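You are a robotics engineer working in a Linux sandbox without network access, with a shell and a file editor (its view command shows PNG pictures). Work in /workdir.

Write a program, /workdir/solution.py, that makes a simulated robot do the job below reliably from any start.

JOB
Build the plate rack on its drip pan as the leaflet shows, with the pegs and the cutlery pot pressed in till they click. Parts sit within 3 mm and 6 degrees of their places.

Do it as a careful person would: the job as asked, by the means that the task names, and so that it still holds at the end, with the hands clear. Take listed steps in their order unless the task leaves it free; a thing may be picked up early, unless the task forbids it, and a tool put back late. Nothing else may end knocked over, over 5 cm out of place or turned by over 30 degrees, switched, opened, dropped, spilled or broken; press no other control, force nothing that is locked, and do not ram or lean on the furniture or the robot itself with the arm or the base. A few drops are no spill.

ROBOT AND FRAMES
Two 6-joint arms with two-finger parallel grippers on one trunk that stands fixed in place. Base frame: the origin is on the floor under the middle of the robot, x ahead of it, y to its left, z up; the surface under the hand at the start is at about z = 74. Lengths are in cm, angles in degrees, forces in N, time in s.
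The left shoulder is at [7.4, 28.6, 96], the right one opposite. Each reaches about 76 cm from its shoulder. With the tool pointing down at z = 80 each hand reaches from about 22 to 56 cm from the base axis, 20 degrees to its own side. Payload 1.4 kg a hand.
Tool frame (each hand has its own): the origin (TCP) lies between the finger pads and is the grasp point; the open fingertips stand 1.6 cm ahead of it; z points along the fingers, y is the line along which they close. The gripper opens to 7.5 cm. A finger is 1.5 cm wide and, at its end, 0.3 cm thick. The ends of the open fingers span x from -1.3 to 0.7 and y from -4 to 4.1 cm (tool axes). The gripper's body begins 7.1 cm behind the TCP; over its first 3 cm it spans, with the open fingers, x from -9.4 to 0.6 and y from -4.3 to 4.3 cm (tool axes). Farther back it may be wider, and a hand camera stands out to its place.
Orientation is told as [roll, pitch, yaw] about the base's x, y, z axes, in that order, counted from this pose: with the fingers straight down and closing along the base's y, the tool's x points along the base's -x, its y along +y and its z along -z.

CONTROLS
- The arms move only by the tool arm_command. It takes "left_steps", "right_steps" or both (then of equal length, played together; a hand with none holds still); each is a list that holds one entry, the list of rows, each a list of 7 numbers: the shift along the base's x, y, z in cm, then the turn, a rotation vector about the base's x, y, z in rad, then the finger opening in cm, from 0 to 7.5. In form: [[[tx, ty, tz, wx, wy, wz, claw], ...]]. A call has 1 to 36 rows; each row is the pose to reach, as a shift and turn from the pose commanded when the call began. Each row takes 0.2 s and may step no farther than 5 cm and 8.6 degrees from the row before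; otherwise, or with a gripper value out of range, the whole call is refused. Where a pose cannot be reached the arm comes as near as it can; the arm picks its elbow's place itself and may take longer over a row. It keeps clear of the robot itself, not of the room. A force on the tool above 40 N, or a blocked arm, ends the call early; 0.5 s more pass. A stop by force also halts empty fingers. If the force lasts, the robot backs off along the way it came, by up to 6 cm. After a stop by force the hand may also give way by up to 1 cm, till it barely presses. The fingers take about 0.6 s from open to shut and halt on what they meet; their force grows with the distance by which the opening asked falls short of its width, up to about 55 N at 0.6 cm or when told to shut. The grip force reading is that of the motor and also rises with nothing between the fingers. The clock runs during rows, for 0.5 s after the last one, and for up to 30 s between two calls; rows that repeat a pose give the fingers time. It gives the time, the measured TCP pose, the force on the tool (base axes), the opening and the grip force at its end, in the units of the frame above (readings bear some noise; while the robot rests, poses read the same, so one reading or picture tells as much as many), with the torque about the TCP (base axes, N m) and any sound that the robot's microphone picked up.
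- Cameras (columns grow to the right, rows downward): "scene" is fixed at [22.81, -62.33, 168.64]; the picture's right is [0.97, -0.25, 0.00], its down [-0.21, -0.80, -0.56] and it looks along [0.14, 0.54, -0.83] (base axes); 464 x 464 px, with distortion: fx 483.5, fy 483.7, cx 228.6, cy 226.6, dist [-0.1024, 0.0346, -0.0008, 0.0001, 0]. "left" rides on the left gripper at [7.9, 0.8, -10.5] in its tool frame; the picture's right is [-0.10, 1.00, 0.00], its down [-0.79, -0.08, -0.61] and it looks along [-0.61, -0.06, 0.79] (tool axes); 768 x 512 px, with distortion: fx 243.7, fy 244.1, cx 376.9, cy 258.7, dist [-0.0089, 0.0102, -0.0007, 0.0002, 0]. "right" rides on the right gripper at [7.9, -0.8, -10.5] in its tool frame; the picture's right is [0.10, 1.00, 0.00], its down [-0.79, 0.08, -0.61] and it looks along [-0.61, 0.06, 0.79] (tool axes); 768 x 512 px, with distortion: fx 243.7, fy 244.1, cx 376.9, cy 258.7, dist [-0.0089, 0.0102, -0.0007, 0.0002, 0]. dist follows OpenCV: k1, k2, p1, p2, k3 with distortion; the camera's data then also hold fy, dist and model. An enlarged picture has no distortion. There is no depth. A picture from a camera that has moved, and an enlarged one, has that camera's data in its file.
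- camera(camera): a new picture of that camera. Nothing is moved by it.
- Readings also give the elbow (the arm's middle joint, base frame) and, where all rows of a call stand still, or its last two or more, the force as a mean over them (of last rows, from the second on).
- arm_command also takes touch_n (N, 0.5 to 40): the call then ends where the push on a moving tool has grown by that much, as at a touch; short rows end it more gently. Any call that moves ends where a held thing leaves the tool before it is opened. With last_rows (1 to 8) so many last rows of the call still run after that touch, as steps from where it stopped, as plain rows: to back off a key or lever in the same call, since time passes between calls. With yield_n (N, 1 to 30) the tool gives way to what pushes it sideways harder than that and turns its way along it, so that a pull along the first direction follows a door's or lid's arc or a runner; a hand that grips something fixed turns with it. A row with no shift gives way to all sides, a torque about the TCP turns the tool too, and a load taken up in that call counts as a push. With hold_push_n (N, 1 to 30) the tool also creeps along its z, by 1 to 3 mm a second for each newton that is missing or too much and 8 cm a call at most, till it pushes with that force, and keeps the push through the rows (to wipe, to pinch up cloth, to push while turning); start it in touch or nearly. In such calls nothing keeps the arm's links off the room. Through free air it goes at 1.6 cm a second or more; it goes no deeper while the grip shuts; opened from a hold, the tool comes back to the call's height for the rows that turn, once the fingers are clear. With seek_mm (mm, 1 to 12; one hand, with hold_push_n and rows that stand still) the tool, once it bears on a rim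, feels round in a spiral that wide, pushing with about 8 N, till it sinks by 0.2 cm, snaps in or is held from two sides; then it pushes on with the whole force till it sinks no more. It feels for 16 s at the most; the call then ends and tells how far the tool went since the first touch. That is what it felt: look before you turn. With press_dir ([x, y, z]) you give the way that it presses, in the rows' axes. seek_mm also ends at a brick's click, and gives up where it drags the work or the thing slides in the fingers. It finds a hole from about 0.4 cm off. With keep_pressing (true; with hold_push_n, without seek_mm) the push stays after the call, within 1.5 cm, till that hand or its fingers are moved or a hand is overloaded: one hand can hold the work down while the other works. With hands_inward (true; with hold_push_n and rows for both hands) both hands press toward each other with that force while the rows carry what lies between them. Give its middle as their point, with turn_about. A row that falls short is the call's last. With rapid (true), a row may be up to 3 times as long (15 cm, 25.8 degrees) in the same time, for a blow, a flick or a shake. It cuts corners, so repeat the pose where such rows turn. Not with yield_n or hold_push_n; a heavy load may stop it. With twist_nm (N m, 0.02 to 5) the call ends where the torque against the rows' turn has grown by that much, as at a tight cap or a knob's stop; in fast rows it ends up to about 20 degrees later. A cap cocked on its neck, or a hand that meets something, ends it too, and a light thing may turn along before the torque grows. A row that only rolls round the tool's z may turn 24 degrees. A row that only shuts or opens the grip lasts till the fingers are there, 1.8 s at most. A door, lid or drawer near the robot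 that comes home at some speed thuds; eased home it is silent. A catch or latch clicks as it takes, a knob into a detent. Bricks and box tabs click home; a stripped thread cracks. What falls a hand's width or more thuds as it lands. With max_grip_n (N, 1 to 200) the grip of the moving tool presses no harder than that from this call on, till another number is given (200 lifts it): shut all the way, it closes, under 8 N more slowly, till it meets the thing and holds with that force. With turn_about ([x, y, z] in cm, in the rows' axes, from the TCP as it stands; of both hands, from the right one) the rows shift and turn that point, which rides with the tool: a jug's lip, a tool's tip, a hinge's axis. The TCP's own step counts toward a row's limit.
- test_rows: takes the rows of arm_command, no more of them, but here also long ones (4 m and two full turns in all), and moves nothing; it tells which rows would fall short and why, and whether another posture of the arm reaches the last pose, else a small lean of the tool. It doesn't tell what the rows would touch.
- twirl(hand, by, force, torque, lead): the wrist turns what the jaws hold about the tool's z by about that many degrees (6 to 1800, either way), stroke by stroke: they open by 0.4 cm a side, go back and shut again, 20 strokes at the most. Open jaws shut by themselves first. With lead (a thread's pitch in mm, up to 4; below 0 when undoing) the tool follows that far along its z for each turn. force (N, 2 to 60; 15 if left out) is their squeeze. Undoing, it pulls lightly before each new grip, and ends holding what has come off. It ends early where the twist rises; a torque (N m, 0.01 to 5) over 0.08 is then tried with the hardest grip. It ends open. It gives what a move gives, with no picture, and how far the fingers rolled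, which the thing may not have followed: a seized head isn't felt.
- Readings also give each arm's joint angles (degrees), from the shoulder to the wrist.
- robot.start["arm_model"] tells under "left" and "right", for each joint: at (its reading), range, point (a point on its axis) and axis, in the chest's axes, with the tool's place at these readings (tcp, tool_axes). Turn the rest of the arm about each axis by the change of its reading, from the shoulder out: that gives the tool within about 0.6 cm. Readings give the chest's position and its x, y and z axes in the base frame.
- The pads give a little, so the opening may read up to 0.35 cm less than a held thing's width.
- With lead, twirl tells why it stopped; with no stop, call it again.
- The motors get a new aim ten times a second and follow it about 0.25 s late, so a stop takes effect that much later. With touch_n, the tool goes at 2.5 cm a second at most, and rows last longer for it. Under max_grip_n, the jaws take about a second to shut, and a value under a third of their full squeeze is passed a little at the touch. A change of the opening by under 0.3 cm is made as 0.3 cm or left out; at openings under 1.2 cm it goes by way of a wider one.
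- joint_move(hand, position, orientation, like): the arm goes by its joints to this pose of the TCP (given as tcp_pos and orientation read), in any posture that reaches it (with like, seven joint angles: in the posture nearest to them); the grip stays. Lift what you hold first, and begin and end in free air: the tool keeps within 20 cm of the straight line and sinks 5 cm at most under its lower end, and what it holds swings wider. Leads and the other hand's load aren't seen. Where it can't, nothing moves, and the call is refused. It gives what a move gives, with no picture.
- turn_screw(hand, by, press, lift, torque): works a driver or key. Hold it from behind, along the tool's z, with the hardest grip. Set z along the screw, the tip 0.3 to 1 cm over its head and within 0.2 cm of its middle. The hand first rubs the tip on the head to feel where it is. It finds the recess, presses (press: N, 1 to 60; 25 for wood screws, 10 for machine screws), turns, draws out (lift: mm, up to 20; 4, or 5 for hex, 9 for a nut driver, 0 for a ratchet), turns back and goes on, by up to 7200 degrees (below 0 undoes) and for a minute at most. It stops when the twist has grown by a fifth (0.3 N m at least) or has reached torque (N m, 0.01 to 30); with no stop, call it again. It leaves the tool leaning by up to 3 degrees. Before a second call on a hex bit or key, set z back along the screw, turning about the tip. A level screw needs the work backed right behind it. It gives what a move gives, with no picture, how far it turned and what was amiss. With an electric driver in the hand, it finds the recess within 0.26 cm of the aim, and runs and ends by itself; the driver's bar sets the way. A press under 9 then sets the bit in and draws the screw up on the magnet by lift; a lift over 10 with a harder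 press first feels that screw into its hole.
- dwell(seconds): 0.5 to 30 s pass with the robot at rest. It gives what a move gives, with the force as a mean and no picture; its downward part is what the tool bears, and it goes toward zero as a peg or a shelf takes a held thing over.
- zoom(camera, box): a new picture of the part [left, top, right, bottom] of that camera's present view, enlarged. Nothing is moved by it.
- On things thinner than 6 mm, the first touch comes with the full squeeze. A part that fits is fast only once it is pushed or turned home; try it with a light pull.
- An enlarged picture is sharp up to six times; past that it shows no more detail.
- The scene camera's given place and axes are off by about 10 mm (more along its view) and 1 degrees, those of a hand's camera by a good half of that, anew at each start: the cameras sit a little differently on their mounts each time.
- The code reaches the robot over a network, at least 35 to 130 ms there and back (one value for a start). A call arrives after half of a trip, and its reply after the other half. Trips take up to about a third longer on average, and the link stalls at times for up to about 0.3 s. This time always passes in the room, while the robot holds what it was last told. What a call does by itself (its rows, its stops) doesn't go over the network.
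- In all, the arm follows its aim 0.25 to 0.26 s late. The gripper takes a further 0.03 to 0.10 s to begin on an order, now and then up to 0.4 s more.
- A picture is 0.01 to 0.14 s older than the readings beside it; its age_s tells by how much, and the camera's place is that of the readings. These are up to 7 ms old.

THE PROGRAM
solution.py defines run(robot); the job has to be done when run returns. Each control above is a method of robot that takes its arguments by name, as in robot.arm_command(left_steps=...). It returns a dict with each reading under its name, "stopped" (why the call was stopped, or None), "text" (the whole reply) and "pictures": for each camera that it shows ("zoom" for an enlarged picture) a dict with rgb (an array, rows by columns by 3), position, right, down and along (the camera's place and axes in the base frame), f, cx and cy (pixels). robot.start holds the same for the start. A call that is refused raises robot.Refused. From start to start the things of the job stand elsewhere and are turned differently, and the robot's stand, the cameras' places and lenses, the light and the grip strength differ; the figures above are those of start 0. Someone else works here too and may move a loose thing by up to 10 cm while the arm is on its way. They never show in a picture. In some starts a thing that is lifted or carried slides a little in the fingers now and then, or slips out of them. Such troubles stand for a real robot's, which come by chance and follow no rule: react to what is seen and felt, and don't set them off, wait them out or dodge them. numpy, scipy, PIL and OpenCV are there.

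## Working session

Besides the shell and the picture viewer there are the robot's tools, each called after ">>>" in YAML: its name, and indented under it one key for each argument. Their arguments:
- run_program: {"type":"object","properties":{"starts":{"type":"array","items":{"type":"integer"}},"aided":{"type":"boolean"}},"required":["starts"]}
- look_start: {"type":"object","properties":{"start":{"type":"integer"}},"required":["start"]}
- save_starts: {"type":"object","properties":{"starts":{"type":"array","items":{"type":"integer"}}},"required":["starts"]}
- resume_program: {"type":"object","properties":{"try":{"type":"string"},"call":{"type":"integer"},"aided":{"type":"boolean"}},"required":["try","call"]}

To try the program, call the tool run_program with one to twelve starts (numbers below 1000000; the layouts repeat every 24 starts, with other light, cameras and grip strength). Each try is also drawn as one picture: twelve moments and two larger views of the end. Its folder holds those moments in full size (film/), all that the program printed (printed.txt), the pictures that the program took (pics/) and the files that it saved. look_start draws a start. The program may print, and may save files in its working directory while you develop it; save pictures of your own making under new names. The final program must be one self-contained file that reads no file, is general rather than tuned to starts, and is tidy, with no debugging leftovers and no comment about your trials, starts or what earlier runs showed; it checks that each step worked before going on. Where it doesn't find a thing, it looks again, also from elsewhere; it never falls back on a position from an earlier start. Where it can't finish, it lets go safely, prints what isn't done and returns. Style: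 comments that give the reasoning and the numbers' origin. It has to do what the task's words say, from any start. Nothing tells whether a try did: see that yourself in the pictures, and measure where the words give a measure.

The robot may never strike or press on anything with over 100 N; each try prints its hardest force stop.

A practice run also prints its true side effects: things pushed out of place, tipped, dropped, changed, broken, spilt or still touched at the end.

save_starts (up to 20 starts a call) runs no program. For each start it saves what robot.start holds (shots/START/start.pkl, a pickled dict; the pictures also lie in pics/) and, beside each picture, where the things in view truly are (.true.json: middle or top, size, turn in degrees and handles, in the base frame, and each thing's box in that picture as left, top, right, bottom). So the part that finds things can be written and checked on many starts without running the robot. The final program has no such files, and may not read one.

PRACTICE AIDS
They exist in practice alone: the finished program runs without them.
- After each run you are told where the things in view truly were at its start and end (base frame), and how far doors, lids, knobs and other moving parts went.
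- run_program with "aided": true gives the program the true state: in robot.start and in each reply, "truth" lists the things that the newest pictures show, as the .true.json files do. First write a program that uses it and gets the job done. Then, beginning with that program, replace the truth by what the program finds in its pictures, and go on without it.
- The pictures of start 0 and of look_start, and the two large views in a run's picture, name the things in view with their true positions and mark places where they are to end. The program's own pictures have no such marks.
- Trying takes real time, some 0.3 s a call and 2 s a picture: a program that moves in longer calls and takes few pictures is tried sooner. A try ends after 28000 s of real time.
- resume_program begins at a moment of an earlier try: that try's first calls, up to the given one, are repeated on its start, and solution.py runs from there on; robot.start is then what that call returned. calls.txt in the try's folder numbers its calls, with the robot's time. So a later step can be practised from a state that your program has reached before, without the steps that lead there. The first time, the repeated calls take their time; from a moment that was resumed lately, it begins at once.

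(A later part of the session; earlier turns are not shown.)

```bash
cd /workdir; cat src/a_geom.py src/b_kin.py src/c_shapes.py
```

```text
import functools
import itertools
import math

import cv2
import numpy as np
from scipy import ndimage
from scipy.linalg import block_diag
from scipy.sparse.csgraph import dijkstra
from scipy.spatial.distance import cdist
from scipy.spatial.transform import Rotation

# ---------------------------------------------------------------------------------------------
# Poses are 4 x 4 matrices (cm). A step is a shift and a rotation vector (rad), six numbers.
# ---------------------------------------------------------------------------------------------

UP = np.array([0.0, 0.0, 1.0])
FINGERS_DOWN = np.diag([-1.0, 1.0, -1.0])  # the tool's axes at orientation [0, 0, 0]


def pose(position=(0, 0, 0), rotation=None):
    out = np.eye(4)
    out[:3, 3] = position
    if rotation is not None:
        out[:3, :3] = rotation
    return out


def turn(vector):
    return cv2.Rodrigues(np.array(vector, float))[0]


def yawed(degrees):
    return turn([0, 0, math.radians(degrees)])


def yaw_of(vector):
    return math.degrees(math.atan2(vector[1], vector[0]))


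def wrap(degrees, period=360):
    return (degrees + period / 2) % period - period / 2


def norm(vector):
    return np.linalg.norm(vector, axis=-1)


def unit(vector):
    return vector / (norm(vector)[..., None] + 1e-12)


def angle_between(a, b):
    return math.degrees(math.atan2(norm(np.cross(a, b)), np.dot(a, b)))


def inv(frame):
    return pose(-frame[:3, :3].T @ frame[:3, 3], frame[:3, :3].T)


def apply(frame, points):
    return np.asarray(points, float) @ frame[:3, :3].T + frame[:3, 3]


def raised(frame, height):
    return pose(height * UP) @ frame


def nudged(frame, step):
    """The frame shifted and turned about its own origin, in its parent's axes."""
    return pose(frame[:3, 3] + step[:3], turn(step[3:]) @ frame[:3, :3])


def gap(frame, start):
    """The step that nudged() needs to get from start to frame."""
    return np.r_[frame[:3, 3] - start[:3, 3], Rotation.from_matrix(frame[:3, :3] @ start[:3, :3].T).as_rotvec()]


def aligned(frame, axis, direction):
    """The frame turned the shortest way till its axis number `axis` has this direction."""
    pivot = unit(np.cross(frame[:3, axis], direction))
    return nudged(frame, np.r_[0, 0, 0, pivot * math.radians(angle_between(frame[:3, axis], direction))])


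def carried(lever):
    """The matrix that takes a small step of a rigid body at one point to the point `lever` away."""
    out = np.eye(6)
    out[:3, 3:] = np.cross(np.eye(3), lever).T
    return out


def in_axes(frame):
    """The matrix that takes a step from the frame's axes to its parent's."""
    return block_diag(frame[:3, :3], frame[:3, :3])


def spread(shift, degrees):
    """Covariance of a step from its standard deviations, one for all axes or one for each."""
    return np.diag(np.r_[np.broadcast_to(shift, 3), np.radians(np.broadcast_to(degrees, 3))] ** 2)


def piecewise(function, stack):
    """A function of a long stack, taken a hundred at a time to spare memory."""
    return np.concatenate([function(stack[first:first + 100]) for first in range(0, len(stack), 100)] or [np.zeros(0)])


def tool_pose(position, heading, lean):
    """Fingers closing level, the camera looking toward `heading`, and the fingers swung from
    straight down toward that heading by `lean` (degrees)."""
    return pose(position, yawed(heading) @ turn([0, -math.radians(lean), 0]) @ FINGERS_DOWN)


# ---------------------------------------------------------------------------------------------
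# Arm kinematics
# ---------------------------------------------------------------------------------------------

class Linkage:
    """One arm in closed form, sized from robot.start["arm_model"]. Its methods also take stacks.

    Joint vectors (rad) are alike for both arms: azimuth, shoulder, elbow, wrist pitch, wrist
    swing and roll, the last two being zero with the camera on the robot's side of the hand."""

    def __init__(self, model, chest):
        point = np.array(model["point"]) + chest
        axis = np.array(model["axis"])
        tcp, tool_z = np.array(model["tcp"]) + chest, -axis[6] * np.sign(axis[6][2])
        self.base = np.r_[point[0][:2], point[1][2]]
        self.offset = norm(point[1] - self.base)
        self.upper, self.fore = norm(point[3] - point[1]), norm(point[4] - point[3])
        wrist = point[5] + axis[5] * ((point[4] - point[5]) @ axis[5])
        self.neck = norm(wrist - point[4])
        self.length = (tcp - wrist) @ tool_z
        self.crank = norm(tcp - wrist - self.length * tool_z)
        self.kink = math.radians(model["at"][3] - angle_between(point[3] - point[1], point[4] - point[3]))
        self.limits = np.radians(np.delete(model["range"], 2, axis=0))
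        self.limits[0] = np.sort(self.limits[0] * axis[0][2])
        self.limits[2, 0] = max(self.limits[2, 0], self.kink + 0.15)  # a straight elbow is no use
        self.limits[4] -= math.pi / 2

    def chain(self, q):
        """The tool's pose, and a point on and the direction of each joint's axis."""
        q = np.moveaxis(q, -1, 0)[..., None]
        out = np.cos(q[0]) * [1, 0, 0] + np.sin(q[0]) * [0, 1, 0]
        side = np.cos(q[0]) * [0, 1, 0] - np.sin(q[0]) * [1, 0, 0]

        def along(angle):
            return out * np.sin(angle) + UP * np.cos(angle)

        shoulder = self.base + self.offset * out
        elbow = shoulder + self.upper * along(q[1])
        pitch = elbow + self.fore * along(q[1] + q[2] - self.kink)
        neck, hinge = along(q[1] + q[2] + q[3]), along(q[1] + q[2] + q[3] - math.pi / 2)
        wrist = pitch + self.neck * neck
        z = neck * np.cos(q[4]) + side * np.sin(q[4])
        unrolled = side * np.cos(q[4]) - neck * np.sin(q[4])
        x = -hinge * np.cos(q[5]) + unrolled * np.sin(q[5])
        y = unrolled * np.cos(q[5]) + hinge * np.sin(q[5])
        tool = np.tile(np.eye(4), z.shape[:-1] + (1, 1))
        tool[..., :3, :] = np.stack([x, y, z, wrist + self.length * z + self.crank * x], -1)
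        return (tool, np.stack([self.base + 0 * z, shoulder, elbow, pitch, wrist, wrist], -2),
                np.stack([UP + 0 * z, side, side, side, hinge, z], -2))

    def joints(self, tool):
        """The joint vector with the elbow up that gives this pose; the elbow is straight if none does."""
        x, y, z, tcp = np.moveaxis(tool[..., :3, :], -1, 0)
        wrist = tcp - self.length * z - self.crank * x - self.base
        out = unit(wrist * [1, 1, 0])
        neck = np.arctan2((z * out).sum(-1), z[..., 2]) % math.tau
        swing = np.arcsin(np.clip(out[..., 0] * z[..., 1] - out[..., 1] * z[..., 0], -1, 1))
        far = norm(wrist[..., :2]) - self.offset - self.neck * np.sin(neck)
        high = wrist[..., 2] - self.neck * np.cos(neck)
        bend = np.arccos(np.clip((far ** 2 + high ** 2 - self.upper ** 2 - self.fore ** 2)
                                 / (2 * self.upper * self.fore), -1, 1))
        shoulder = np.arctan2(far, high) - np.arctan2(self.fore * np.sin(bend), self.upper + self.fore * np.cos(bend))
        hinge = UP * np.sin(neck)[..., None] - out * np.cos(neck)[..., None]
        roll = np.arctan2((y * hinge).sum(-1), -(x * hinge).sum(-1))
        elbow = bend + self.kink
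        return np.stack([np.arctan2(out[..., 1], out[..., 0]), shoulder, elbow, neck - shoulder - elbow, swing, roll], -1)

    def slack(self, q):
        """Degrees to the nearest joint limit."""
        return np.degrees(np.minimum(q - self.limits[:, 0], self.limits[:, 1] - q).min(-1))

    def jacobian(self, q):
        """The tool's step for a turn of each joint."""
        tool, points, axes = self.chain(q)
        return np.c_[np.cross(axes, tool[:3, 3] - points), axes].T

    def push_torques(self, q, force, through):
        """N m on each joint from an upward force (N) on the line through a point."""
        _, points, axes = self.chain(q)
        return (np.cross(through - points, force * UP) * axes).sum(-1) / 100

    def weight_torques(self, q):
        """N m on each joint, from rough masses (kg): only their run over the postures matters."""
        tool, points, axes = self.chain(q)
        roll_axis = points[..., 5, :] + 5.5 * tool[..., :3, 2]
        loads = [(1.0, points[..., 1:3, :].mean(-2), 1), (0.5, points[..., 2, :], 1),
                 (0.7, points[..., 2:4, :].mean(-2), 2), (0.35, points[..., 3, :], 2), (0.5, points[..., 4, :], 3),
                 (0.95, roll_axis + 0.6 * tool[..., :3, 0], 5)]
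        return sum((np.cross(at[..., None, :] - points, -0.0981 * mass * UP) * axes).sum(-1) * (np.arange(6) <= last)
                   for mass, at, last in loads)


# ---------------------------------------------------------------------------------------------
# The kit. Sizes (cm) are measured on enlarged hand-camera pictures. A part's frame has z up as
# the part sits in the rack, x along its length, and its origin in the face that it rests on.
# ---------------------------------------------------------------------------------------------

TABLE_Z = 74.0
BOARD = np.array([25.9, 31.9, 0.8])      # the board that the pegs stand on
PAN_HALF, PAN_RIM, PAN_FLOOR, PAN_CORNER = np.array([15.77, 11.08]), 1.37, 0.4, 1.6
LUG_HEIGHT = 0.55                        # three lugs in each corner take a foot's end: middles, half sizes
LUGS = [((10.46, 7.55), (0.15, 1.0)), ((13.54, 7.55), (0.15, 1.0)), ((12.0, 9.82), (1.0, 0.15))]
FOOT = np.array([18.95, 2.37, 2.2])
PIN_X, PIN_RADIUS, PIN_HEIGHT = (-6.8, 0.0, 6.8), 0.4, 1.5
RAIL = np.array([28.0, 2.8, 1.78])
PIN_HOLE_X, PEG_HOLE_X, HOLE_RADIUS, POT_HOLE_RADIUS = 12.0, (-7.5, -2.5, 2.5, 7.5), 0.48, 0.8
PEG_RADIUS, CAP_RADIUS, CAP_HEIGHT, TENON_RADIUS, TENON = 0.65, 0.83, 1.1, 0.4, 1.2
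CHAMFER = 0.15                           # on the ends of pins and tenons
PEG_HEIGHT = {"long peg": 10.5, "short peg": 6.4}
POT_RADIUS, POT_HEIGHT, POT_WALL, STUB_RADIUS = 2.9, 8.4, 0.2, 0.73
COLLAR_RADIUS, COLLAR_TOP = 0.99, 2.12
RING_AT, RING_RADIUS, RING_TOP = (0.0, -10.0), 2.3, 2.2
STAND_SLOTS = ([("long peg", (x, y)) for y in (12.5, 6.25) for x in (-9, -3, 3, 9)]
               + [("short peg", (x, 0)) for x in (-9, -3, 3)])


def stroke(points, outward, shade=0, mark=0, spacing=0.4):
    """Outline rows along a run of points: point, tangent, outward direction, shade and mark.

    shade is +1 where the inside is darker, -1 where it is lighter and 0 where that is open.
    mark is 1 on the features that tell a part from its neighbours and from shadows."""
    points = np.asarray(points, float)
    run = np.r_[0, np.cumsum(norm(np.diff(points, axis=0)))]
    count = max(2, round(run[-1] / spacing))
    at = (np.arange(count) + 0.5) * run[-1] / count
    piece = np.searchsorted(run, at) - 1
    tangent = unit(np.diff(points, axis=0))[piece]
    outward = np.cross(tangent, UP) if outward is None else np.tile(outward, (count, 1))
    return np.c_[points[piece] + tangent * (at - run[piece])[:, None], tangent, outward, np.tile([shade, mark], (count, 1))]


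def circle(x, y, z, radius, shade=0, mark=1):
    angle = np.linspace(0, math.tau, max(14, int(radius * 16)), endpoint=False)
    outward = np.c_[np.cos(angle), np.sin(angle), 0 * angle]
    return np.c_[[x, y, z] + radius * outward, np.cross(UP, outward), outward, np.tile([shade, mark], (len(angle), 1))]


def moved_rows(frame, rows):
    return np.c_[apply(frame, rows[:, :3]), rows[:, 3:6] @ frame[:3, :3].T, rows[:, 6:9] @ frame[:3, :3].T, rows[:, 9:]]


class Shape:
    """Boxes (middle, size), upright rods (x, y, bottom, top, radius) and lines that show on them.
    Plain boxes, and all above the ceiling, are in the way but give no outline."""

    def __init__(self, boxes=(), rods=(), lines=(), plain=(), ceiling=np.inf):
        self.boxes, self.rods, self.lines, self.plain = list(boxes), list(rods), list(lines), list(plain)
        self.ceiling = ceiling
        solids = [(*middle, *np.divide(size, 2), 0) for middle, size in self.boxes + self.plain]
        solids += [(x, y, (low + high) / 2, r, r, (high - low) / 2, 1) for x, y, low, high, r in self.rods]
        solids = np.reshape(solids, (-1, 7))
        self.middles, self.halves, self.round = solids[:, :3], solids[:, 3:6], solids[:, 6] > 0
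        self.low, self.high = (self.middles - self.halves).min(0), (self.middles + self.halves).max(0)

    def bearing(self, other, x, y, z, ceiling=np.inf):
        """This shape with another one, made of rods and lines, standing on it."""
        rods = [np.add(rod, (x, y, z, z, 0)) for rod in other.rods]
        lines = [moved_rows(pose((x, y, z)), rows) for rows in other.lines]
        return Shape(self.boxes, self.rods + rods, self.lines + lines, self.plain, ceiling)

    def outline(self, eye):
        """The rows of all edges that face the eye."""
        rows = list(self.lines)
        for middle, half in zip(self.middles[:len(self.boxes)], self.halves):
            for axis, a, b in ((0, 1, 2), (1, 2, 0), (2, 0, 1)):
                for sa, sb in itertools.product((-1, 1), repeat=2):
                    if half[axis] > 0.5 and (sa * (eye - middle)[a] > half[a] or sb * (eye - middle)[b] > half[b]):
                        corner, run = np.zeros(3), np.zeros(3)
                        corner[[a, b]], run[axis] = (sa, sb), half[axis] - 0.1
                        rows.append(stroke([middle + corner * half - run, middle + corner * half + run], corner))
        for x, y, low, high, radius in self.rods:
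            toward = math.atan2(eye[1] - y, eye[0] - x)
            aside = math.acos(radius / max(radius, math.hypot(eye[0] - x, eye[1] - y)))
            for angle in (toward - aside, toward + aside) if high - low > 0.5 else ():
                outward = np.array([math.cos(angle), math.sin(angle), 0])
                ends = [[x, y, low + 0.15], [x, y, high - 0.15]] + radius * outward
                rows.append(stroke(ends, outward, mark=high - low < 2, spacing=min(0.4, (high - low) / 6)))
        rows = np.vstack(rows)
        grazed = (rows[:, 9] > 0) & (unit(eye - rows[:, :3])[:, 2] < 0.2)  # a hole is not dark from so low
        return rows[(rows[:, 2] < self.ceiling) & ~grazed]

    def hides(self, points, eye, shrink=0.06):
        """Which of the points lie behind one of the solids, shrunk a little, as seen from the eye."""
        start, ray, half = points[:, None] - self.middles, (eye - points)[:, None] + 1e-9, self.halves - shrink
        near, far = (-half - start) / ray, (half - start) / ray
        enter, leave = np.minimum(near, far).max(-1), np.maximum(near, far).min(-1)
        closest = -(start * ray)[..., :2].sum(-1) / (ray ** 2)[..., :2].sum(-1)
        closest = np.clip(closest, np.maximum(enter, 0), leave)
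        through = ~self.round | (norm((start + closest[..., None] * ray)[..., :2]) < half[:, 0])
        return ((enter < leave) & (leave > 0) & (enter < 1) & through).any(1)

    def distance(self, points):
        off = np.abs(points[:, None] - self.middles)
        off[:, self.round, :2] = norm(off[:, self.round, :2])[..., None] * [1, 0]
        off -= self.halves
        return (norm(np.maximum(off, 0)) + np.minimum(off.max(-1), 0)).min(-1)

    def balls(self):
        """Rows of x, y, z and radius along each solid's longest axis, as thick as the solid."""
        rows = []
        for middle, half in zip(self.middles, self.halves):
            radius = np.sort(half)[1]
            run = np.eye(3)[half.argmax()] * (half.max() - 0.6 * radius)
            count = int(2 * half.max() / max(radius, 0.6)) + 1 if half.min() > 0.2 else 0
            rows.append(np.linspace((*(middle - run), radius), (*(middle + run), radius), count))
        return np.vstack(rows)


class Balls:
    """A solid made of balls, given as rows of x, y, z and radius."""

    def __init__(self, rows):
        self.middles, self.radii = rows[:, :3], rows[:, 3]
        self.low, self.high = self.middles.min(0), self.middles.max(0)

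    def hides(self, points, eye):
        """Which of the points lie behind a ball, widened by 3.5 mm to close the gaps between the balls."""
        ray = unit(eye - points)
        along = (self.middles @ ray.T).T - (points * ray).sum(1, keepdims=True)
        return ((along > 0) & (cdist(points, self.middles, "sqeuclidean") - along ** 2 < (self.radii + 0.35) ** 2)).any(1)

    def distance(self, points):
        return (cdist(points, self.middles) - self.radii).min(1)


def block(size):
    return (0, 0, size[2] / 2), size


def on_side(size, side):
    """The pose of a bar that has rolled onto one side, in the frame of one that lies flat there."""
    return pose(size[1] / 2 * UP, turn([side * math.pi / 2, 0, 0])) @ pose(-size[2] / 2 * UP)


def pan_shape():
    angle = np.linspace(0, math.tau, 32, endpoint=False) + math.pi / 32
    way = np.c_[np.cos(angle), np.sin(angle)]
    rim = np.c_[(PAN_HALF - PAN_CORNER) * np.sign(way) + PAN_CORNER * way, np.full(32, PAN_RIM)]
    walls = [block([*2 * PAN_HALF, PAN_FLOOR])]
    for sign in (-1, 1):
        walls.append(((sign * (PAN_HALF[0] - 0.3), 0, 0.65), (0.5, 2 * PAN_HALF[1] - 1, 1.3)))
        walls.append(((0, sign * (PAN_HALF[1] - 0.3), 0.65), (2 * PAN_HALF[0] - 1, 0.5, 1.3)))
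    ring = np.array([(1, 1), (-1, 1), (-1, -1), (1, -1), (1, 1)])
    lugs = [stroke(np.c_[corner * middle + ring * half, [PAN_FLOOR + LUG_HEIGHT] * 5], None, shade=-1, spacing=0.5)
            for corner in ring[:4] for middle, half in LUGS]
    return Shape(lines=[stroke(np.r_[rim, rim[:1]], None, shade=-1, mark=1), *lugs], plain=walls)


def rail_shape(last_radius):
    holes = [(x, HOLE_RADIUS) for x in (-PIN_HOLE_X, PIN_HOLE_X) + PEG_HOLE_X[:3]] + [(PEG_HOLE_X[3], last_radius)]
    return Shape([block(RAIL)], lines=[circle(x, 0, RAIL[2], radius, shade=1) for x, radius in holes])


def peg_shape(height, cap):
    rods = [(0, 0, -TENON, 0, TENON_RADIUS), (0, 0, 0, height - cap, PEG_RADIUS)]
    lines = [circle(0, 0, -TENON + CHAMFER, TENON_RADIUS), circle(0, 0, 0, PEG_RADIUS)]
    if cap:
        rods.append((0, 0, height - cap, height, CAP_RADIUS))
        lines.append(circle(0, 0, height - cap, CAP_RADIUS))
    return Shape(rods=rods, lines=lines + [circle(0, 0, height, CAP_RADIUS if cap else PEG_RADIUS)])


def pot_shape():
    bevel = 0.33
    return Shape(rods=[(0, 0, -TENON, 0, STUB_RADIUS), (0, 0, 0, bevel, POT_RADIUS - POT_WALL), (0, 0, bevel, POT_HEIGHT, POT_RADIUS)],
                 lines=[circle(0, 0, -TENON + 0.08, STUB_RADIUS), circle(0, 0, 0, STUB_RADIUS),
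                        circle(0, 0, 0, POT_RADIUS - POT_WALL, mark=0), circle(0, 0, bevel, POT_RADIUS, mark=0),
                        circle(0, 0, POT_HEIGHT, POT_RADIUS, mark=0), circle(0, 0, POT_HEIGHT, POT_RADIUS - POT_WALL, shade=1)])


def stand_shape(slots):
    """The peg board with its collars, the pot's ring, and pegs in the given slots."""
    shape = Shape([block(BOARD)],
                  [(x, y, BOARD[2], COLLAR_TOP, COLLAR_RADIUS) for _, (x, y) in STAND_SLOTS]
                  + [(*RING_AT, BOARD[2], RING_TOP, RING_RADIUS)],
                  [circle(x, y, z, radius, shade) for _, (x, y) in STAND_SLOTS for z, radius, shade in (
                      (BOARD[2], COLLAR_RADIUS, 1), (COLLAR_TOP, COLLAR_RADIUS, 0), (COLLAR_TOP, HOLE_RADIUS, 1))]
                  + [circle(*RING_AT, RING_TOP, RING_RADIUS)])
    for kind, (x, y) in slots:
        shape = shape.bearing(SHAPES[kind], x, y, COLLAR_TOP)
    return shape


SHAPES = {
    "pan": pan_shape(),
    "foot": Shape([block(FOOT)], [(x, 0, FOOT[2], FOOT[2] + PIN_HEIGHT - CHAMFER, PIN_RADIUS) for x in PIN_X],
                  [circle(x, 0, FOOT[2] + z, PIN_RADIUS) for x in PIN_X for z in (0, PIN_HEIGHT - CHAMFER)]),
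    "plain rail": rail_shape(HOLE_RADIUS),
    "green rail": rail_shape(POT_HOLE_RADIUS),
    "long peg": peg_shape(PEG_HEIGHT["long peg"], 0),
    "short peg": peg_shape(PEG_HEIGHT["short peg"], CAP_HEIGHT),
    "pot": pot_shape(),
}
SHAPES["stand"] = stand_shape(STAND_SLOTS)
# The robot's own chest plate with the posts of its arms, in the base frame.
CHEST = Shape(rods=[(6, y, 85, 100, 5.5) for y in (-30, 30)], plain=[((0, 0, 82.5), (32.4, 90, 6.4))])

# A finger's silhouette as the hand camera sees it (tool axes, y from the finger's inner face):
# down the back edge, across the tip and up the outer front edge.
FINGER = np.array([(-3.1, 0, -2.1), (-0.64, 0, 1.21), (0.6, 0, 1.21), (0.6, 0.25, 1.21), (0.6, 0.47, 0),
                   (0.6, 0.75, -1.5), (0.6, 1.59, -3.5)])


def finger_outline(opening):
    sides = [(FINGER + [0, opening / 2, 0]) * [1, sign, 1] for sign in (-1, 1)]
    return np.vstack([stroke(side[part], np.multiply(outward, [1, sign, 1]), shade=1, mark=1, spacing=0.2)
                      for side, sign in zip(sides, (-1, 1))
                      for part, outward in ((slice(0, 3), (0, -1, 0)), (slice(2, 4), (0, 0, 1)), (slice(3, 7), (0, 1, 0)))])


def hand_balls(opening):
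    """The hand as rows of x, y, z and radius in the tool's frame. A finger is a wedge that widens
    toward -x; behind the palm come the motor, the camera's bracket and the camera."""
    finger = np.vstack([
        np.linspace((0.45, 0.15, 1.4, 0.2), (0.2, 0.4, -1.5, 0.4), 5),
        np.linspace((0.0, 0.6, -2.6, 0.6), (-0.6, 1.25, -5.8, 1.25), 3),
        np.linspace((-0.4, 0.15, 1.4, 0.2), (-3.0, 0.4, -1.5, 0.45), 6),
        np.linspace((-4.0, 0.6, -2.8, 0.65), (-8.4, 1.2, -6.0, 1.25), 4),
        [(-1.4, 0.4, -1.4, 0.45), (-2.0, 0.8, -3.4, 0.8), (-3.6, 1.25, -5.6, 1.25)]]) + [0, opening / 2, 0, 0]
    palm = [(x, y, -8.0, 1.35) for x in (-8.4, -5.8, -3.2, -0.7) for y in (-3.2, -1.1, 1.1, 3.2)]
    return np.vstack([finger, finger * [1, -1, 1, 1], palm,
                      np.linspace((-4.4, 0, -11.5, 3.1), (-4.4, 0, -17.5, 3.3), 3),
                      np.linspace((0.0, 0, -11.5, 1.1), (6.0, 0, -11.5, 1.1), 4), [(8.5, 0, -11.3, 2.4)]])
```

```bash
cd /workdir; cat src/g_plan.py src/i_find.py; cat tmp/ed.py
```

```text
# ---------------------------------------------------------------------------------------------
# Keeping clear
# ---------------------------------------------------------------------------------------------

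FAR = 4.0         # cm of clearance beyond which more makes no difference
LINK = 4.0        # radius of the wrist's motors and the forearm
CRUISE = 8.0      # cm over the table: above anything that may lie there unnoticed


def link_points(linkage, tools):
    """For each tool pose, points in the wrist's motors and the forearm."""
    _, joint, axis = linkage.chain(linkage.joints(tools))
    return np.stack([joint[:, 4] + 7 * axis[:, 4], joint[:, 3], 0.8 * joint[:, 3] + 0.2 * joint[:, 2]], 1)


def arm_solid(arm, tool, opening):
    """An arm as something for the other one to keep clear of, with the pose of that solid."""
    links = apply(inv(tool), link_points(arm.linkage, tool[None])[0])
    return Balls(np.r_[hand_balls(opening), np.c_[links, [LINK] * len(links)]]), tool


def riding(tools, balls):
    """The middles of balls that ride with the tool, for each tool pose."""
    return balls[:, :3] @ np.swapaxes(tools[..., :3, :3], -1, -2) + tools[..., None, :3, 3]


def nearness(solid, tools, balls):
    """For each tool pose: how near the balls that ride with the tool come to the solid."""
    return piecewise(lambda some: (solid.distance(riding(some, balls).reshape(-1, 3)).reshape(len(some), -1) - balls[:, 3]).min(1), tools)


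class Room:
    """A snapshot of what there is to run into: the table, and solids with their poses."""

    def __init__(self, solids):
        self.solids = [(solid, inv(frame)) for solid, frame in solids]

    def distance(self, points):
        flat = points.reshape(-1, 3)
        out = flat[:, 2] - TABLE_Z
        for solid, back in self.solids:
            local = apply(back, flat)
            near = np.flatnonzero(((local > solid.low - FAR - LINK) & (local < solid.high + FAR + LINK)).all(1))
            out[near] = np.minimum(out[near], solid.distance(local[near]))
        return out.reshape(points.shape[:-1])

    def clearance(self, arm, tools, balls):
        """For each tool pose: how near the balls or the arm's links come to anything."""
        links = self.distance(link_points(arm.linkage, tools)).min(1) - LINK
        return np.minimum(np.minimum(FAR, links), nearness(self, tools, balls))

    def route(self, arm, goal, balls):
        """Legs of joint readings from where the arm is to the goal: the shortest way, over a few
        poses above and inward of both ends, that gains clearance and height as it leaves the ends."""
        def heights(tools):
            return (riding(tools, balls)[..., 2] - balls[:, 3]).min(1) - TABLE_Z

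        ends = np.array([arm.tool, goal])
        vias = [ends]
        for end in [*ends, nudged(arm.tool, gap(goal, arm.tool) / 2)]:
            inward = unit((arm.linkage.base - end[:3, 3]) * [1, 1, 0])
            vias.append([pose(up * UP + back * inward) @ end for up in (2, 4, 8, 13, 19) for back in (0, 3, 7, 14)])
        vias.append([tool_pose(arm.linkage.base + yawed(way) @ [32, 0, 6], way, 25) for way in (-50, -25, 0, 25, 50)])
        tools = np.concatenate(vias)
        q, free = arm.joints_for(tools), self.clearance(arm, tools, balls)
        usable = (arm.linkage.slack(q) > 2) & (free > min(2.0, free[:2].min()) - 0.15)
        usable[:2] = True
        q, tools = q[usable], tools[usable]
        cost = cdist(tools[:, :3, 3], tools[:, :3, 3]) + 12 * cdist(q, q) + 6
        checked = {}
        while True:
            lengths, before = dijkstra(cost, indices=0, return_predecessors=True)
            hops, node = [], 1
            while node:
                hops, node = [(before[node], node)] + hops, before[node]
            for a, b in hops:
                if (a, b) not in checked:
                    leg = np.linspace(q[a], q[b], int(cost[a, b] / 1.5))
                    along = arm.tools_at(leg)
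                    away, clear = cdist(along[:, :3, 3], ends[:, :3, 3]), self.clearance(arm, along, balls)
                    lack = max((np.minimum(2.0, (free[:2] + 0.25 * away).min(1)) - clear).max(),
                               0.2 * (np.minimum(CRUISE, (heights(ends) + 0.5 * away).min(1)) - heights(along)).max())
                    checked[a, b] = leg, clear.min() > min(0.5, free[:2].min() - 0.3)
                    # A way that lacks some of the margin is a last resort, and one that touches is none.
                    if lack > 0.15 or not checked[a, b][1]:
                        cost[a, b] += 300 * lack + (0 if checked[a, b][1] else 1e5)
                        break
            else:
                if not all(checked[hop][1] for hop in hops):
                    raise Unreachable(f"the {arm.side} arm finds no free way")
                return [checked[hop][0] for hop in hops]


# ---------------------------------------------------------------------------------------------
# Finding a thing whose place is unknown
# ---------------------------------------------------------------------------------------------

TABLE_LOW, TABLE_HIGH = np.array([8, -70]), np.array([82, 86])  # all that the arms can get at
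PLAN_LEVEL, PLAN_SCALE = TABLE_Z + 1.8, 8  # plans are drawn for the height of a rail, at 8 pixels a cm
ON_SOMETHING = TABLE_Z + 0.4               # midway between the table and a board
RISES = np.arange(-0.4, 4.5, 0.6)          # cm from there to where a part may lie, up to the top of the rails
CLUTTER = 64                               # of 255: how well lines meet edges or ridges by chance
CONVINCING = 0.40                          # things rate 0.55 to 0.8 where they are, and under 0.4 elsewhere


def edge_cues(plan):
    return plan.edge_maps(4)


def ridge_cues(plan):
    """Like the edge maps: how much more orange each spot is than both its sides, 1.1 cm off. A peg is
    more so than the board by 7 or more in any light, and by 35 than the pan or the table."""
    tint, layers = cv2.GaussianBlur(plan.lab @ np.float32([0, 0.34, 0.94]) / LAB_UNIT, (0, 0), 2)[::2, ::2], []
    for angle in np.arange(EDGE_BINS) * math.pi / EDGE_BINS:
        aside = 1.1 * PLAN_SCALE / 2 * np.array([math.sin(angle), math.cos(angle)])
        sides = [ndimage.shift(tint, sign * aside, order=1, mode="nearest") for sign in (-1, 1)]
        contrast = np.maximum(0, tint - np.maximum(*sides))
        layers.append(255 * contrast / (contrast + 5))
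    return np.uint8(layers)


def dot_cues(plan):
    """How thickly small dark dots lie, for every fourth pixel: the pot is known by its holes."""
    light = cv2.GaussianBlur(plan.lab[..., 0] / LAB_UNIT, (0, 0), 0.7)
    xx, yy, xy = (cv2.Sobel(light, -1, *order, scale=0.25) for order in ((2, 0), (0, 2), (1, 1)))
    hollow = np.maximum(0, (xx + yy) / 2 - np.hypot((xx - yy) / 2, xy)) ** 2 * (plan.covered == 0)
    return cv2.GaussianBlur(hollow / (hollow + 4), (0, 0), 1.5 * PLAN_SCALE)[None, ::4, ::4]


class Look:
    """What a kind of thing is sought by: its resting poses, the likeliest first, and how unsure they are (in its
    own axes); the lines that show from above at one height, and the cues that they meet there; the turns
    that these lines cannot tell; the tilts (degrees) at which it may lie on other things; and whether it is green."""

    def __init__(self, rests, cov, rows, cues=edge_cues, turns=(0,), tilts=(), sweep=180, least=0.3, green=None):
        self.rests, self.cov, self.rows, self.cues, self.green = rests, cov, rows, cues, green
        self.turns, self.tilts, self.sweep, self.least = turns, tilts, sweep, least


def top_rows(kind, z):
    rows = SHAPES[kind].outline(np.array([0, 0, 1000.0]))
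    return rows[(abs(rows[:, 2] - z) < 0.01) & (abs(rows[:, 5]) < 0.1)]


def lying(radius, middle):
    """A round part on its side, with its axis along x and the point `middle` of that axis over the origin."""
    return pose((-middle, 0, ON_SOMETHING + radius), turn([0, math.pi / 2, 0]))


def bar_look(kind, size, roll, green=False):
    """A bar lies flat, or rolled by about `roll` degrees along the edge of a board, or on its side after a fall."""
    rolled = [pose(1.5 * UP, turn([math.radians(side * roll), 0, 0])) @ pose(-1.5 * UP) for side in (0, -1, 1)]
    rests = [raised(rest, ON_SOMETHING) for rest in rolled + [on_side(size, side) for side in (-1, 1)]]
    return Look(rests, spread(0.5, (0.4 * roll, 2, 2)), top_rows(kind, size[2]), turns=(0, 180) if green else (0,),
                tilts=(0, 4, -4, 8, -8, 13, -13, 20, -20), green=green)


def peg_look(wood):
    """By the length of its bare wood. It may lean on the pot or on the pegs that still stand."""
    return Look([lying(PEG_RADIUS, (wood - TENON) / 2)], spread((0.5, 0.4, 1.0), (4, 6, 0.1)), stroke([(0, 0, -TENON), (0, 0, wood)], (0, 1, 0)),
                ridge_cues, (0, 180), (0, 7, -7, 14, -14, 22, -22, 32, -32, 45, -45))


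FLAT = spread((0.6, 0.6, 0.02), (0.02, 0.02, 2))
LOOKS = {
    "pan": Look([pose(TABLE_Z * UP)], FLAT, top_rows("pan", PAN_RIM)),
    "stand": Look([pose(TABLE_Z * UP)], FLAT, top_rows("stand", BOARD[2]), sweep=360),
    "foot": bar_look("foot", FOOT, 22),
    "plain rail": bar_look("plain rail", RAIL, 16),
    "green rail": bar_look("plain rail", RAIL, 16, green=True),
    "long peg": peg_look(PEG_HEIGHT["long peg"]),
    "short peg": peg_look(PEG_HEIGHT["short peg"] - CAP_HEIGHT),
    "pot": Look([lying(POT_RADIUS, POT_HEIGHT / 2)], spread((0.4, 0.8, 0.8), (12, 3, 0.1)), None, dot_cues, range(0, 360, 20), least=0.07),
}


def plan_of(view, solids, cues):
    """The view as from a camera in the same place that looks straight down, so that a flat outline
    looks alike wherever it lies. The known solids are masked, except the flat ones that others lie on."""
    foot = view.eye[:2, 3]
    low, high = np.maximum(TABLE_LOW, foot.round() - 48), np.minimum(TABLE_HIGH, foot.round() + 48)
    x, y = np.meshgrid(np.arange(low[0], high[0], 1 / PLAN_SCALE), np.arange(high[1], low[1], -1 / PLAN_SCALE))
    pixels = view.project(np.dstack([x, y, 0 * x + PLAN_LEVEL]))
    plan = View({"rgb": view.sample(pixels, view.rgb), "f": PLAN_SCALE * (view.eye[2, 3] - PLAN_LEVEL),
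                 "cx": PLAN_SCALE * (foot[0] - low[0]), "cy": PLAN_SCALE * (high[1] - foot[1])},
                pose(view.eye[:3, 3], np.diag([1, -1, -1])))
    plan.faint, plan.covered = view.faint, np.uint8(~view.shows(pixels))
    corners = np.array(list(itertools.product((-1, 1), repeat=3)))
    for shape, frame in solids:
        for middle, half in zip(shape.middles, shape.halves):
            points = np.minimum(apply(frame, middle + corners * (half + 0.15)), [np.inf, np.inf, view.eye[2, 3] - 8])
            if half[2] > 0.5:
                cv2.fillConvexPoly(plan.covered, cv2.convexHull(plan.project(points).astype(np.int32)), 1)
    plan.cues = cues(plan)
    del plan.rgb, plan.lab  # some twenty plans are kept at once
    return plan


def line_scores(look, plan, yaws):
    """How well the lines meet their cues, for each yaw and every fourth pixel. What is masked gets
    the score of plain clutter, so that a thing is neither lost nor made up there."""
    pad, (height, width) = 25 * PLAN_SCALE // 2, plan.cues.shape[1:]
    maps = np.pad(np.where(plan.covered[::2, ::2], np.uint8(CLUTTER), plan.cues), ((0, 0), (pad, pad), (pad, pad)),
                  constant_values=CLUTTER)
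    rows = look.rows[::len(look.rows) // 110 + 1]
    scores = np.zeros((len(yaws), height // 2, width // 2), np.float32)
    for score, yaw in zip(scores, yaws):
        at, normal, _, _ = plan.lay_out(rows, pose((*plan.eye[:2, 3], 0), yawed(yaw)) @ look.rests[0])
        for layer, (x, y) in zip(edge_bins(normal), np.round((at - plan.centre) / 2).astype(int).clip(-pad, pad) + pad):
            score += maps[layer, y:y + height:2, x:x + width:2]
    return scores / (255 * len(rows))


def is_green(view, points):
    """By their hue: bare wood has 70 to 100 degrees in Lab, the green rail about 175."""
    pixels = view.project(points)
    shown = view.shows(pixels)
    return shown.any() and (yaw_of(np.median(view.sample(pixels[:, None], view.lab)[shown, 0, 1:], 0)) - 45) % 360 > 90


def sightings(look, view, plan):
    """The eight best spots in the view's plan, as scores and poses on the floor."""
    yaws = np.arange(0, look.sweep, 3.0)
    scores = plan.cues if look.rows is None else line_scores(look, plan, yaws)
    level = apply(look.rests[0], (0, 0, 0) if look.rows is None else look.rows[0, :3])[2]
    peaks = np.argwhere((scores == ndimage.maximum_filter(scores, (7, 5, 5), mode="wrap")) & (scores > look.least))
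    spots = [(scores[k, y, x], pose((*plan.on_level((4 * x + 0.5, 4 * y + 0.5), level)[:2], 0), yawed(yaws[k])))
             for k, y, x in peaks[np.argsort(-scores[tuple(peaks.T)])[:60]]]
    top = np.linspace((-9, -0.7, level), (9, 0.7, level), 40)
    return [(score, spot) for score, spot in spots if look.green in (None, is_green(view, apply(spot, top)))][:8]


def lifted(look, spot, eye, plans):
    """One view can't tell how high a sighting lies or how it slopes, so it is slid and tilted along
    the eye's lines of sight. Returns the best score over all the plans, and the spot that has it."""
    rows = moved_rows(look.rests[0], look.rows[::len(look.rows) // 45 + 1])
    level, along = rows[0, 2], spot[:3, 0]
    middle = apply(spot, level * UP)
    sight = (eye - middle) / (eye - middle)[2]
    upward, moves = sight - (sight @ along) * along, np.array(list(itertools.product(RISES, np.radians(look.tilts))))
    spots = np.array([aligned(pose(middle + rise * sight, yawed(yaw_of(way))), 0, way) @ pose(-level * UP)
                      for rise, tilt in moves for way in [along + math.tan(tilt) * upward]])
    points, ahead = riding(spots, rows), riding(spots, rows[:, :3] + 0.1 * rows[:, 3:6])
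    met, count = 0, 1.5  # what shows in few views scores less
    for plan in plans:
        at = plan.project(points)
        layers = edge_bins((plan.project(ahead) - at).reshape(-1, 2)[:, ::-1] * [1, -1]).reshape(at.shape[:2])
        weight = plan.shows(at) * min(1, 40 / norm(plan.eye[:3, 3] - middle)) ** 2  # far views are blurred
        x, y = np.moveaxis(at.clip(0, plan.size - 1).astype(int) // 2, -1, 0)
        met, count = met + (weight * (plan.cues[layers, y, x] - float(CLUTTER))).mean(1), count + weight.mean(1)
    # Lying flat and low is the likeliest, and nothing reaches into the table.
    scores = met / count / 255 - abs(moves) @ [0.008, 0.08] - (points[..., 2].min(1) < level - 0.8)
    return scores.max(), spots[scores.argmax()]


def replay(views):
    """Each view in turn, while its arm is thought of as being where it took it."""
    for view in views:
        arm, now = view.arm, view.arm.q
        arm.q = view.q
        arm.unsettle(0)
        view.eye = arm.eye
        yield view
        arm.q = now
        arm.unsettle(0)


def rating(world, thing, views, room):
    """Fit the thing in the first view and, if it shows there, in the next three. Tells how well its outline
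    and its marks meet edges. It rates lower if little of it shows, or far off its sighting; the other views have to agree."""
    if not all([world.see(thing, view, firm=True) for view in replay(views[:1])]):
        return 0
    first = thing.last_fit
    fits = [(True, first)] + [(world.see(thing, view, firm=True), thing.last_fit) for view in replay(views[1:4])]
    balls = thing.shape.balls()
    sunk = room.distance(apply(thing.frame, 0.6 * thing.shape.middles[:1]))[0] < -0.1
    if sunk or (room.distance(apply(thing.frame, balls[:, :3]) - (BOARD[2] + 0.7) * UP) > balls[:, 3]).all():
        return 0  # nothing lies inside another thing, or floats higher than a board would hold it
    met, marked = np.hstack([[fit.met, fit.marked] for _, fit in fits if fit])
    marked = marked if marked.any() else 1 - marked
    value = math.sqrt(met.sum() / (len(met) + 30) * (met @ marked) / (marked.sum() + 10)) - 0.002 * first.surprise
    if value > CONVINCING:
        fits += [(world.see(thing, view, firm=True), thing.last_fit) for view in replay(views[4:])]
    return value * (np.mean([shown for shown, fit in fits if fit]) > 0.45)


def candidates(look, views, solids):
    """Distinct spots, the likeliest first, each with the view that showed it and the others, the nearest first."""
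    plans = [plan_of(view, solids, look.cues) for view in replay(views)]
    seen = [(*(lifted(look, spot, plan.eye[:3, 3], plans) if look.tilts else (score, spot)), view)
            for view, plan in zip(views, plans) for score, spot in sightings(look, view, plan)]
    taken = []
    for _, spot, view in sorted(seen, key=lambda sighting: -sighting[0]):
        middle = apply(spot, PLAN_LEVEL * UP)
        if sum(norm(middle - other) < 2.5 and abs(way @ spot[:3, 1]) < 0.12 for other, way in taken) < 2:
            taken.append((middle, spot[:3, 0]))
            yield spot, sorted(views, key=lambda other: (other is not view, not other.shows(other.project(middle), 20),
                                                         norm(other.eye[:3, 3] - middle)))


def find(world, thing, views, solids):
    """Enter the thing where the views show its kind best, among the known solids; tells whether they do show it."""
    look, before, last = LOOKS[thing.kind], world.state(), thing.frame
    spots, best, state = list(itertools.islice(candidates(look, views, solids), 12)), 0, None
    for rest in look.rests:
        for count, ((spot, order), yaw) in enumerate(itertools.product(spots, look.turns), 1):
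            thing.frame = frame = spot @ pose(rotation=yawed(yaw)) @ rest
            world.enter(thing, in_axes(frame) @ look.cov @ in_axes(frame).T + spread((0.5, 0.5, 0), 0))
            value = rating(world, thing, order, Room(solids))
            trust = value * 0.85 ** sum(norm(thing.frame[:3, 3] - point) < 11 for point in thing.given_up)  # or a lookalike of it
            if value > CONVINCING and trust > best:
                best, state = trust, world.state()
            world.revert(before)
            if best > CONVINCING and count >= 6 and yaw == look.turns[-1]:
                break
        if best > PLAIN:
            break
    thing.frame = last
    world.revert(state or before)
    return state is not None


def agreement(world, views):
    """How many outline points of all the known things meet edges in the views."""
    return sum(thing.last_fit.score for view in replay(views) for thing in world.things if world.see(thing, view, firm=True))


def review(world, views):
    """Go over the views twice more with open mind. The first of them were read with the arms' errors
    still unknown, and an edge that was mistaken then would otherwise hold the filter off the truth."""
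    for _ in range(2):
        for arm in {view.arm for view in views}:
            joints = arm.slot[:MOUNT.start]
            world.cov[np.ix_(joints, joints)] += ARM_PRIOR[:MOUNT.start, :MOUNT.start] / 4
        for thing in world.things:
            world.loosen([thing], LOOKS[thing.kind].cov / 4)
        for view in replay(views):
            for thing in world.things:
                world.see(thing, view, firm=True)
def ed(f,*pairs):
    p='/workdir/'+(f if '.' in f else 'src/'+f+'.py');s=open(p).read()
    for a,b in zip(pairs[::2],pairs[1::2]):
        assert s.count(a)==1,(f,s.count(a),a)
        s=s.replace(a,b)
    open(p,'w').write(s)
def cut(f,a,b,new):
    """replace from marker a up to (not including) marker b (None = end)"""
    p='/workdir/'+(f if '.' in f else 'src/'+f+'.py');s=open(p).read();assert s.count(a)==1,(f,s.count(a),a)
    i=s.index(a);j=s.index(b,i) if b else len(s)
    open(p,'w').write(s[:i]+new+s[j:])
```

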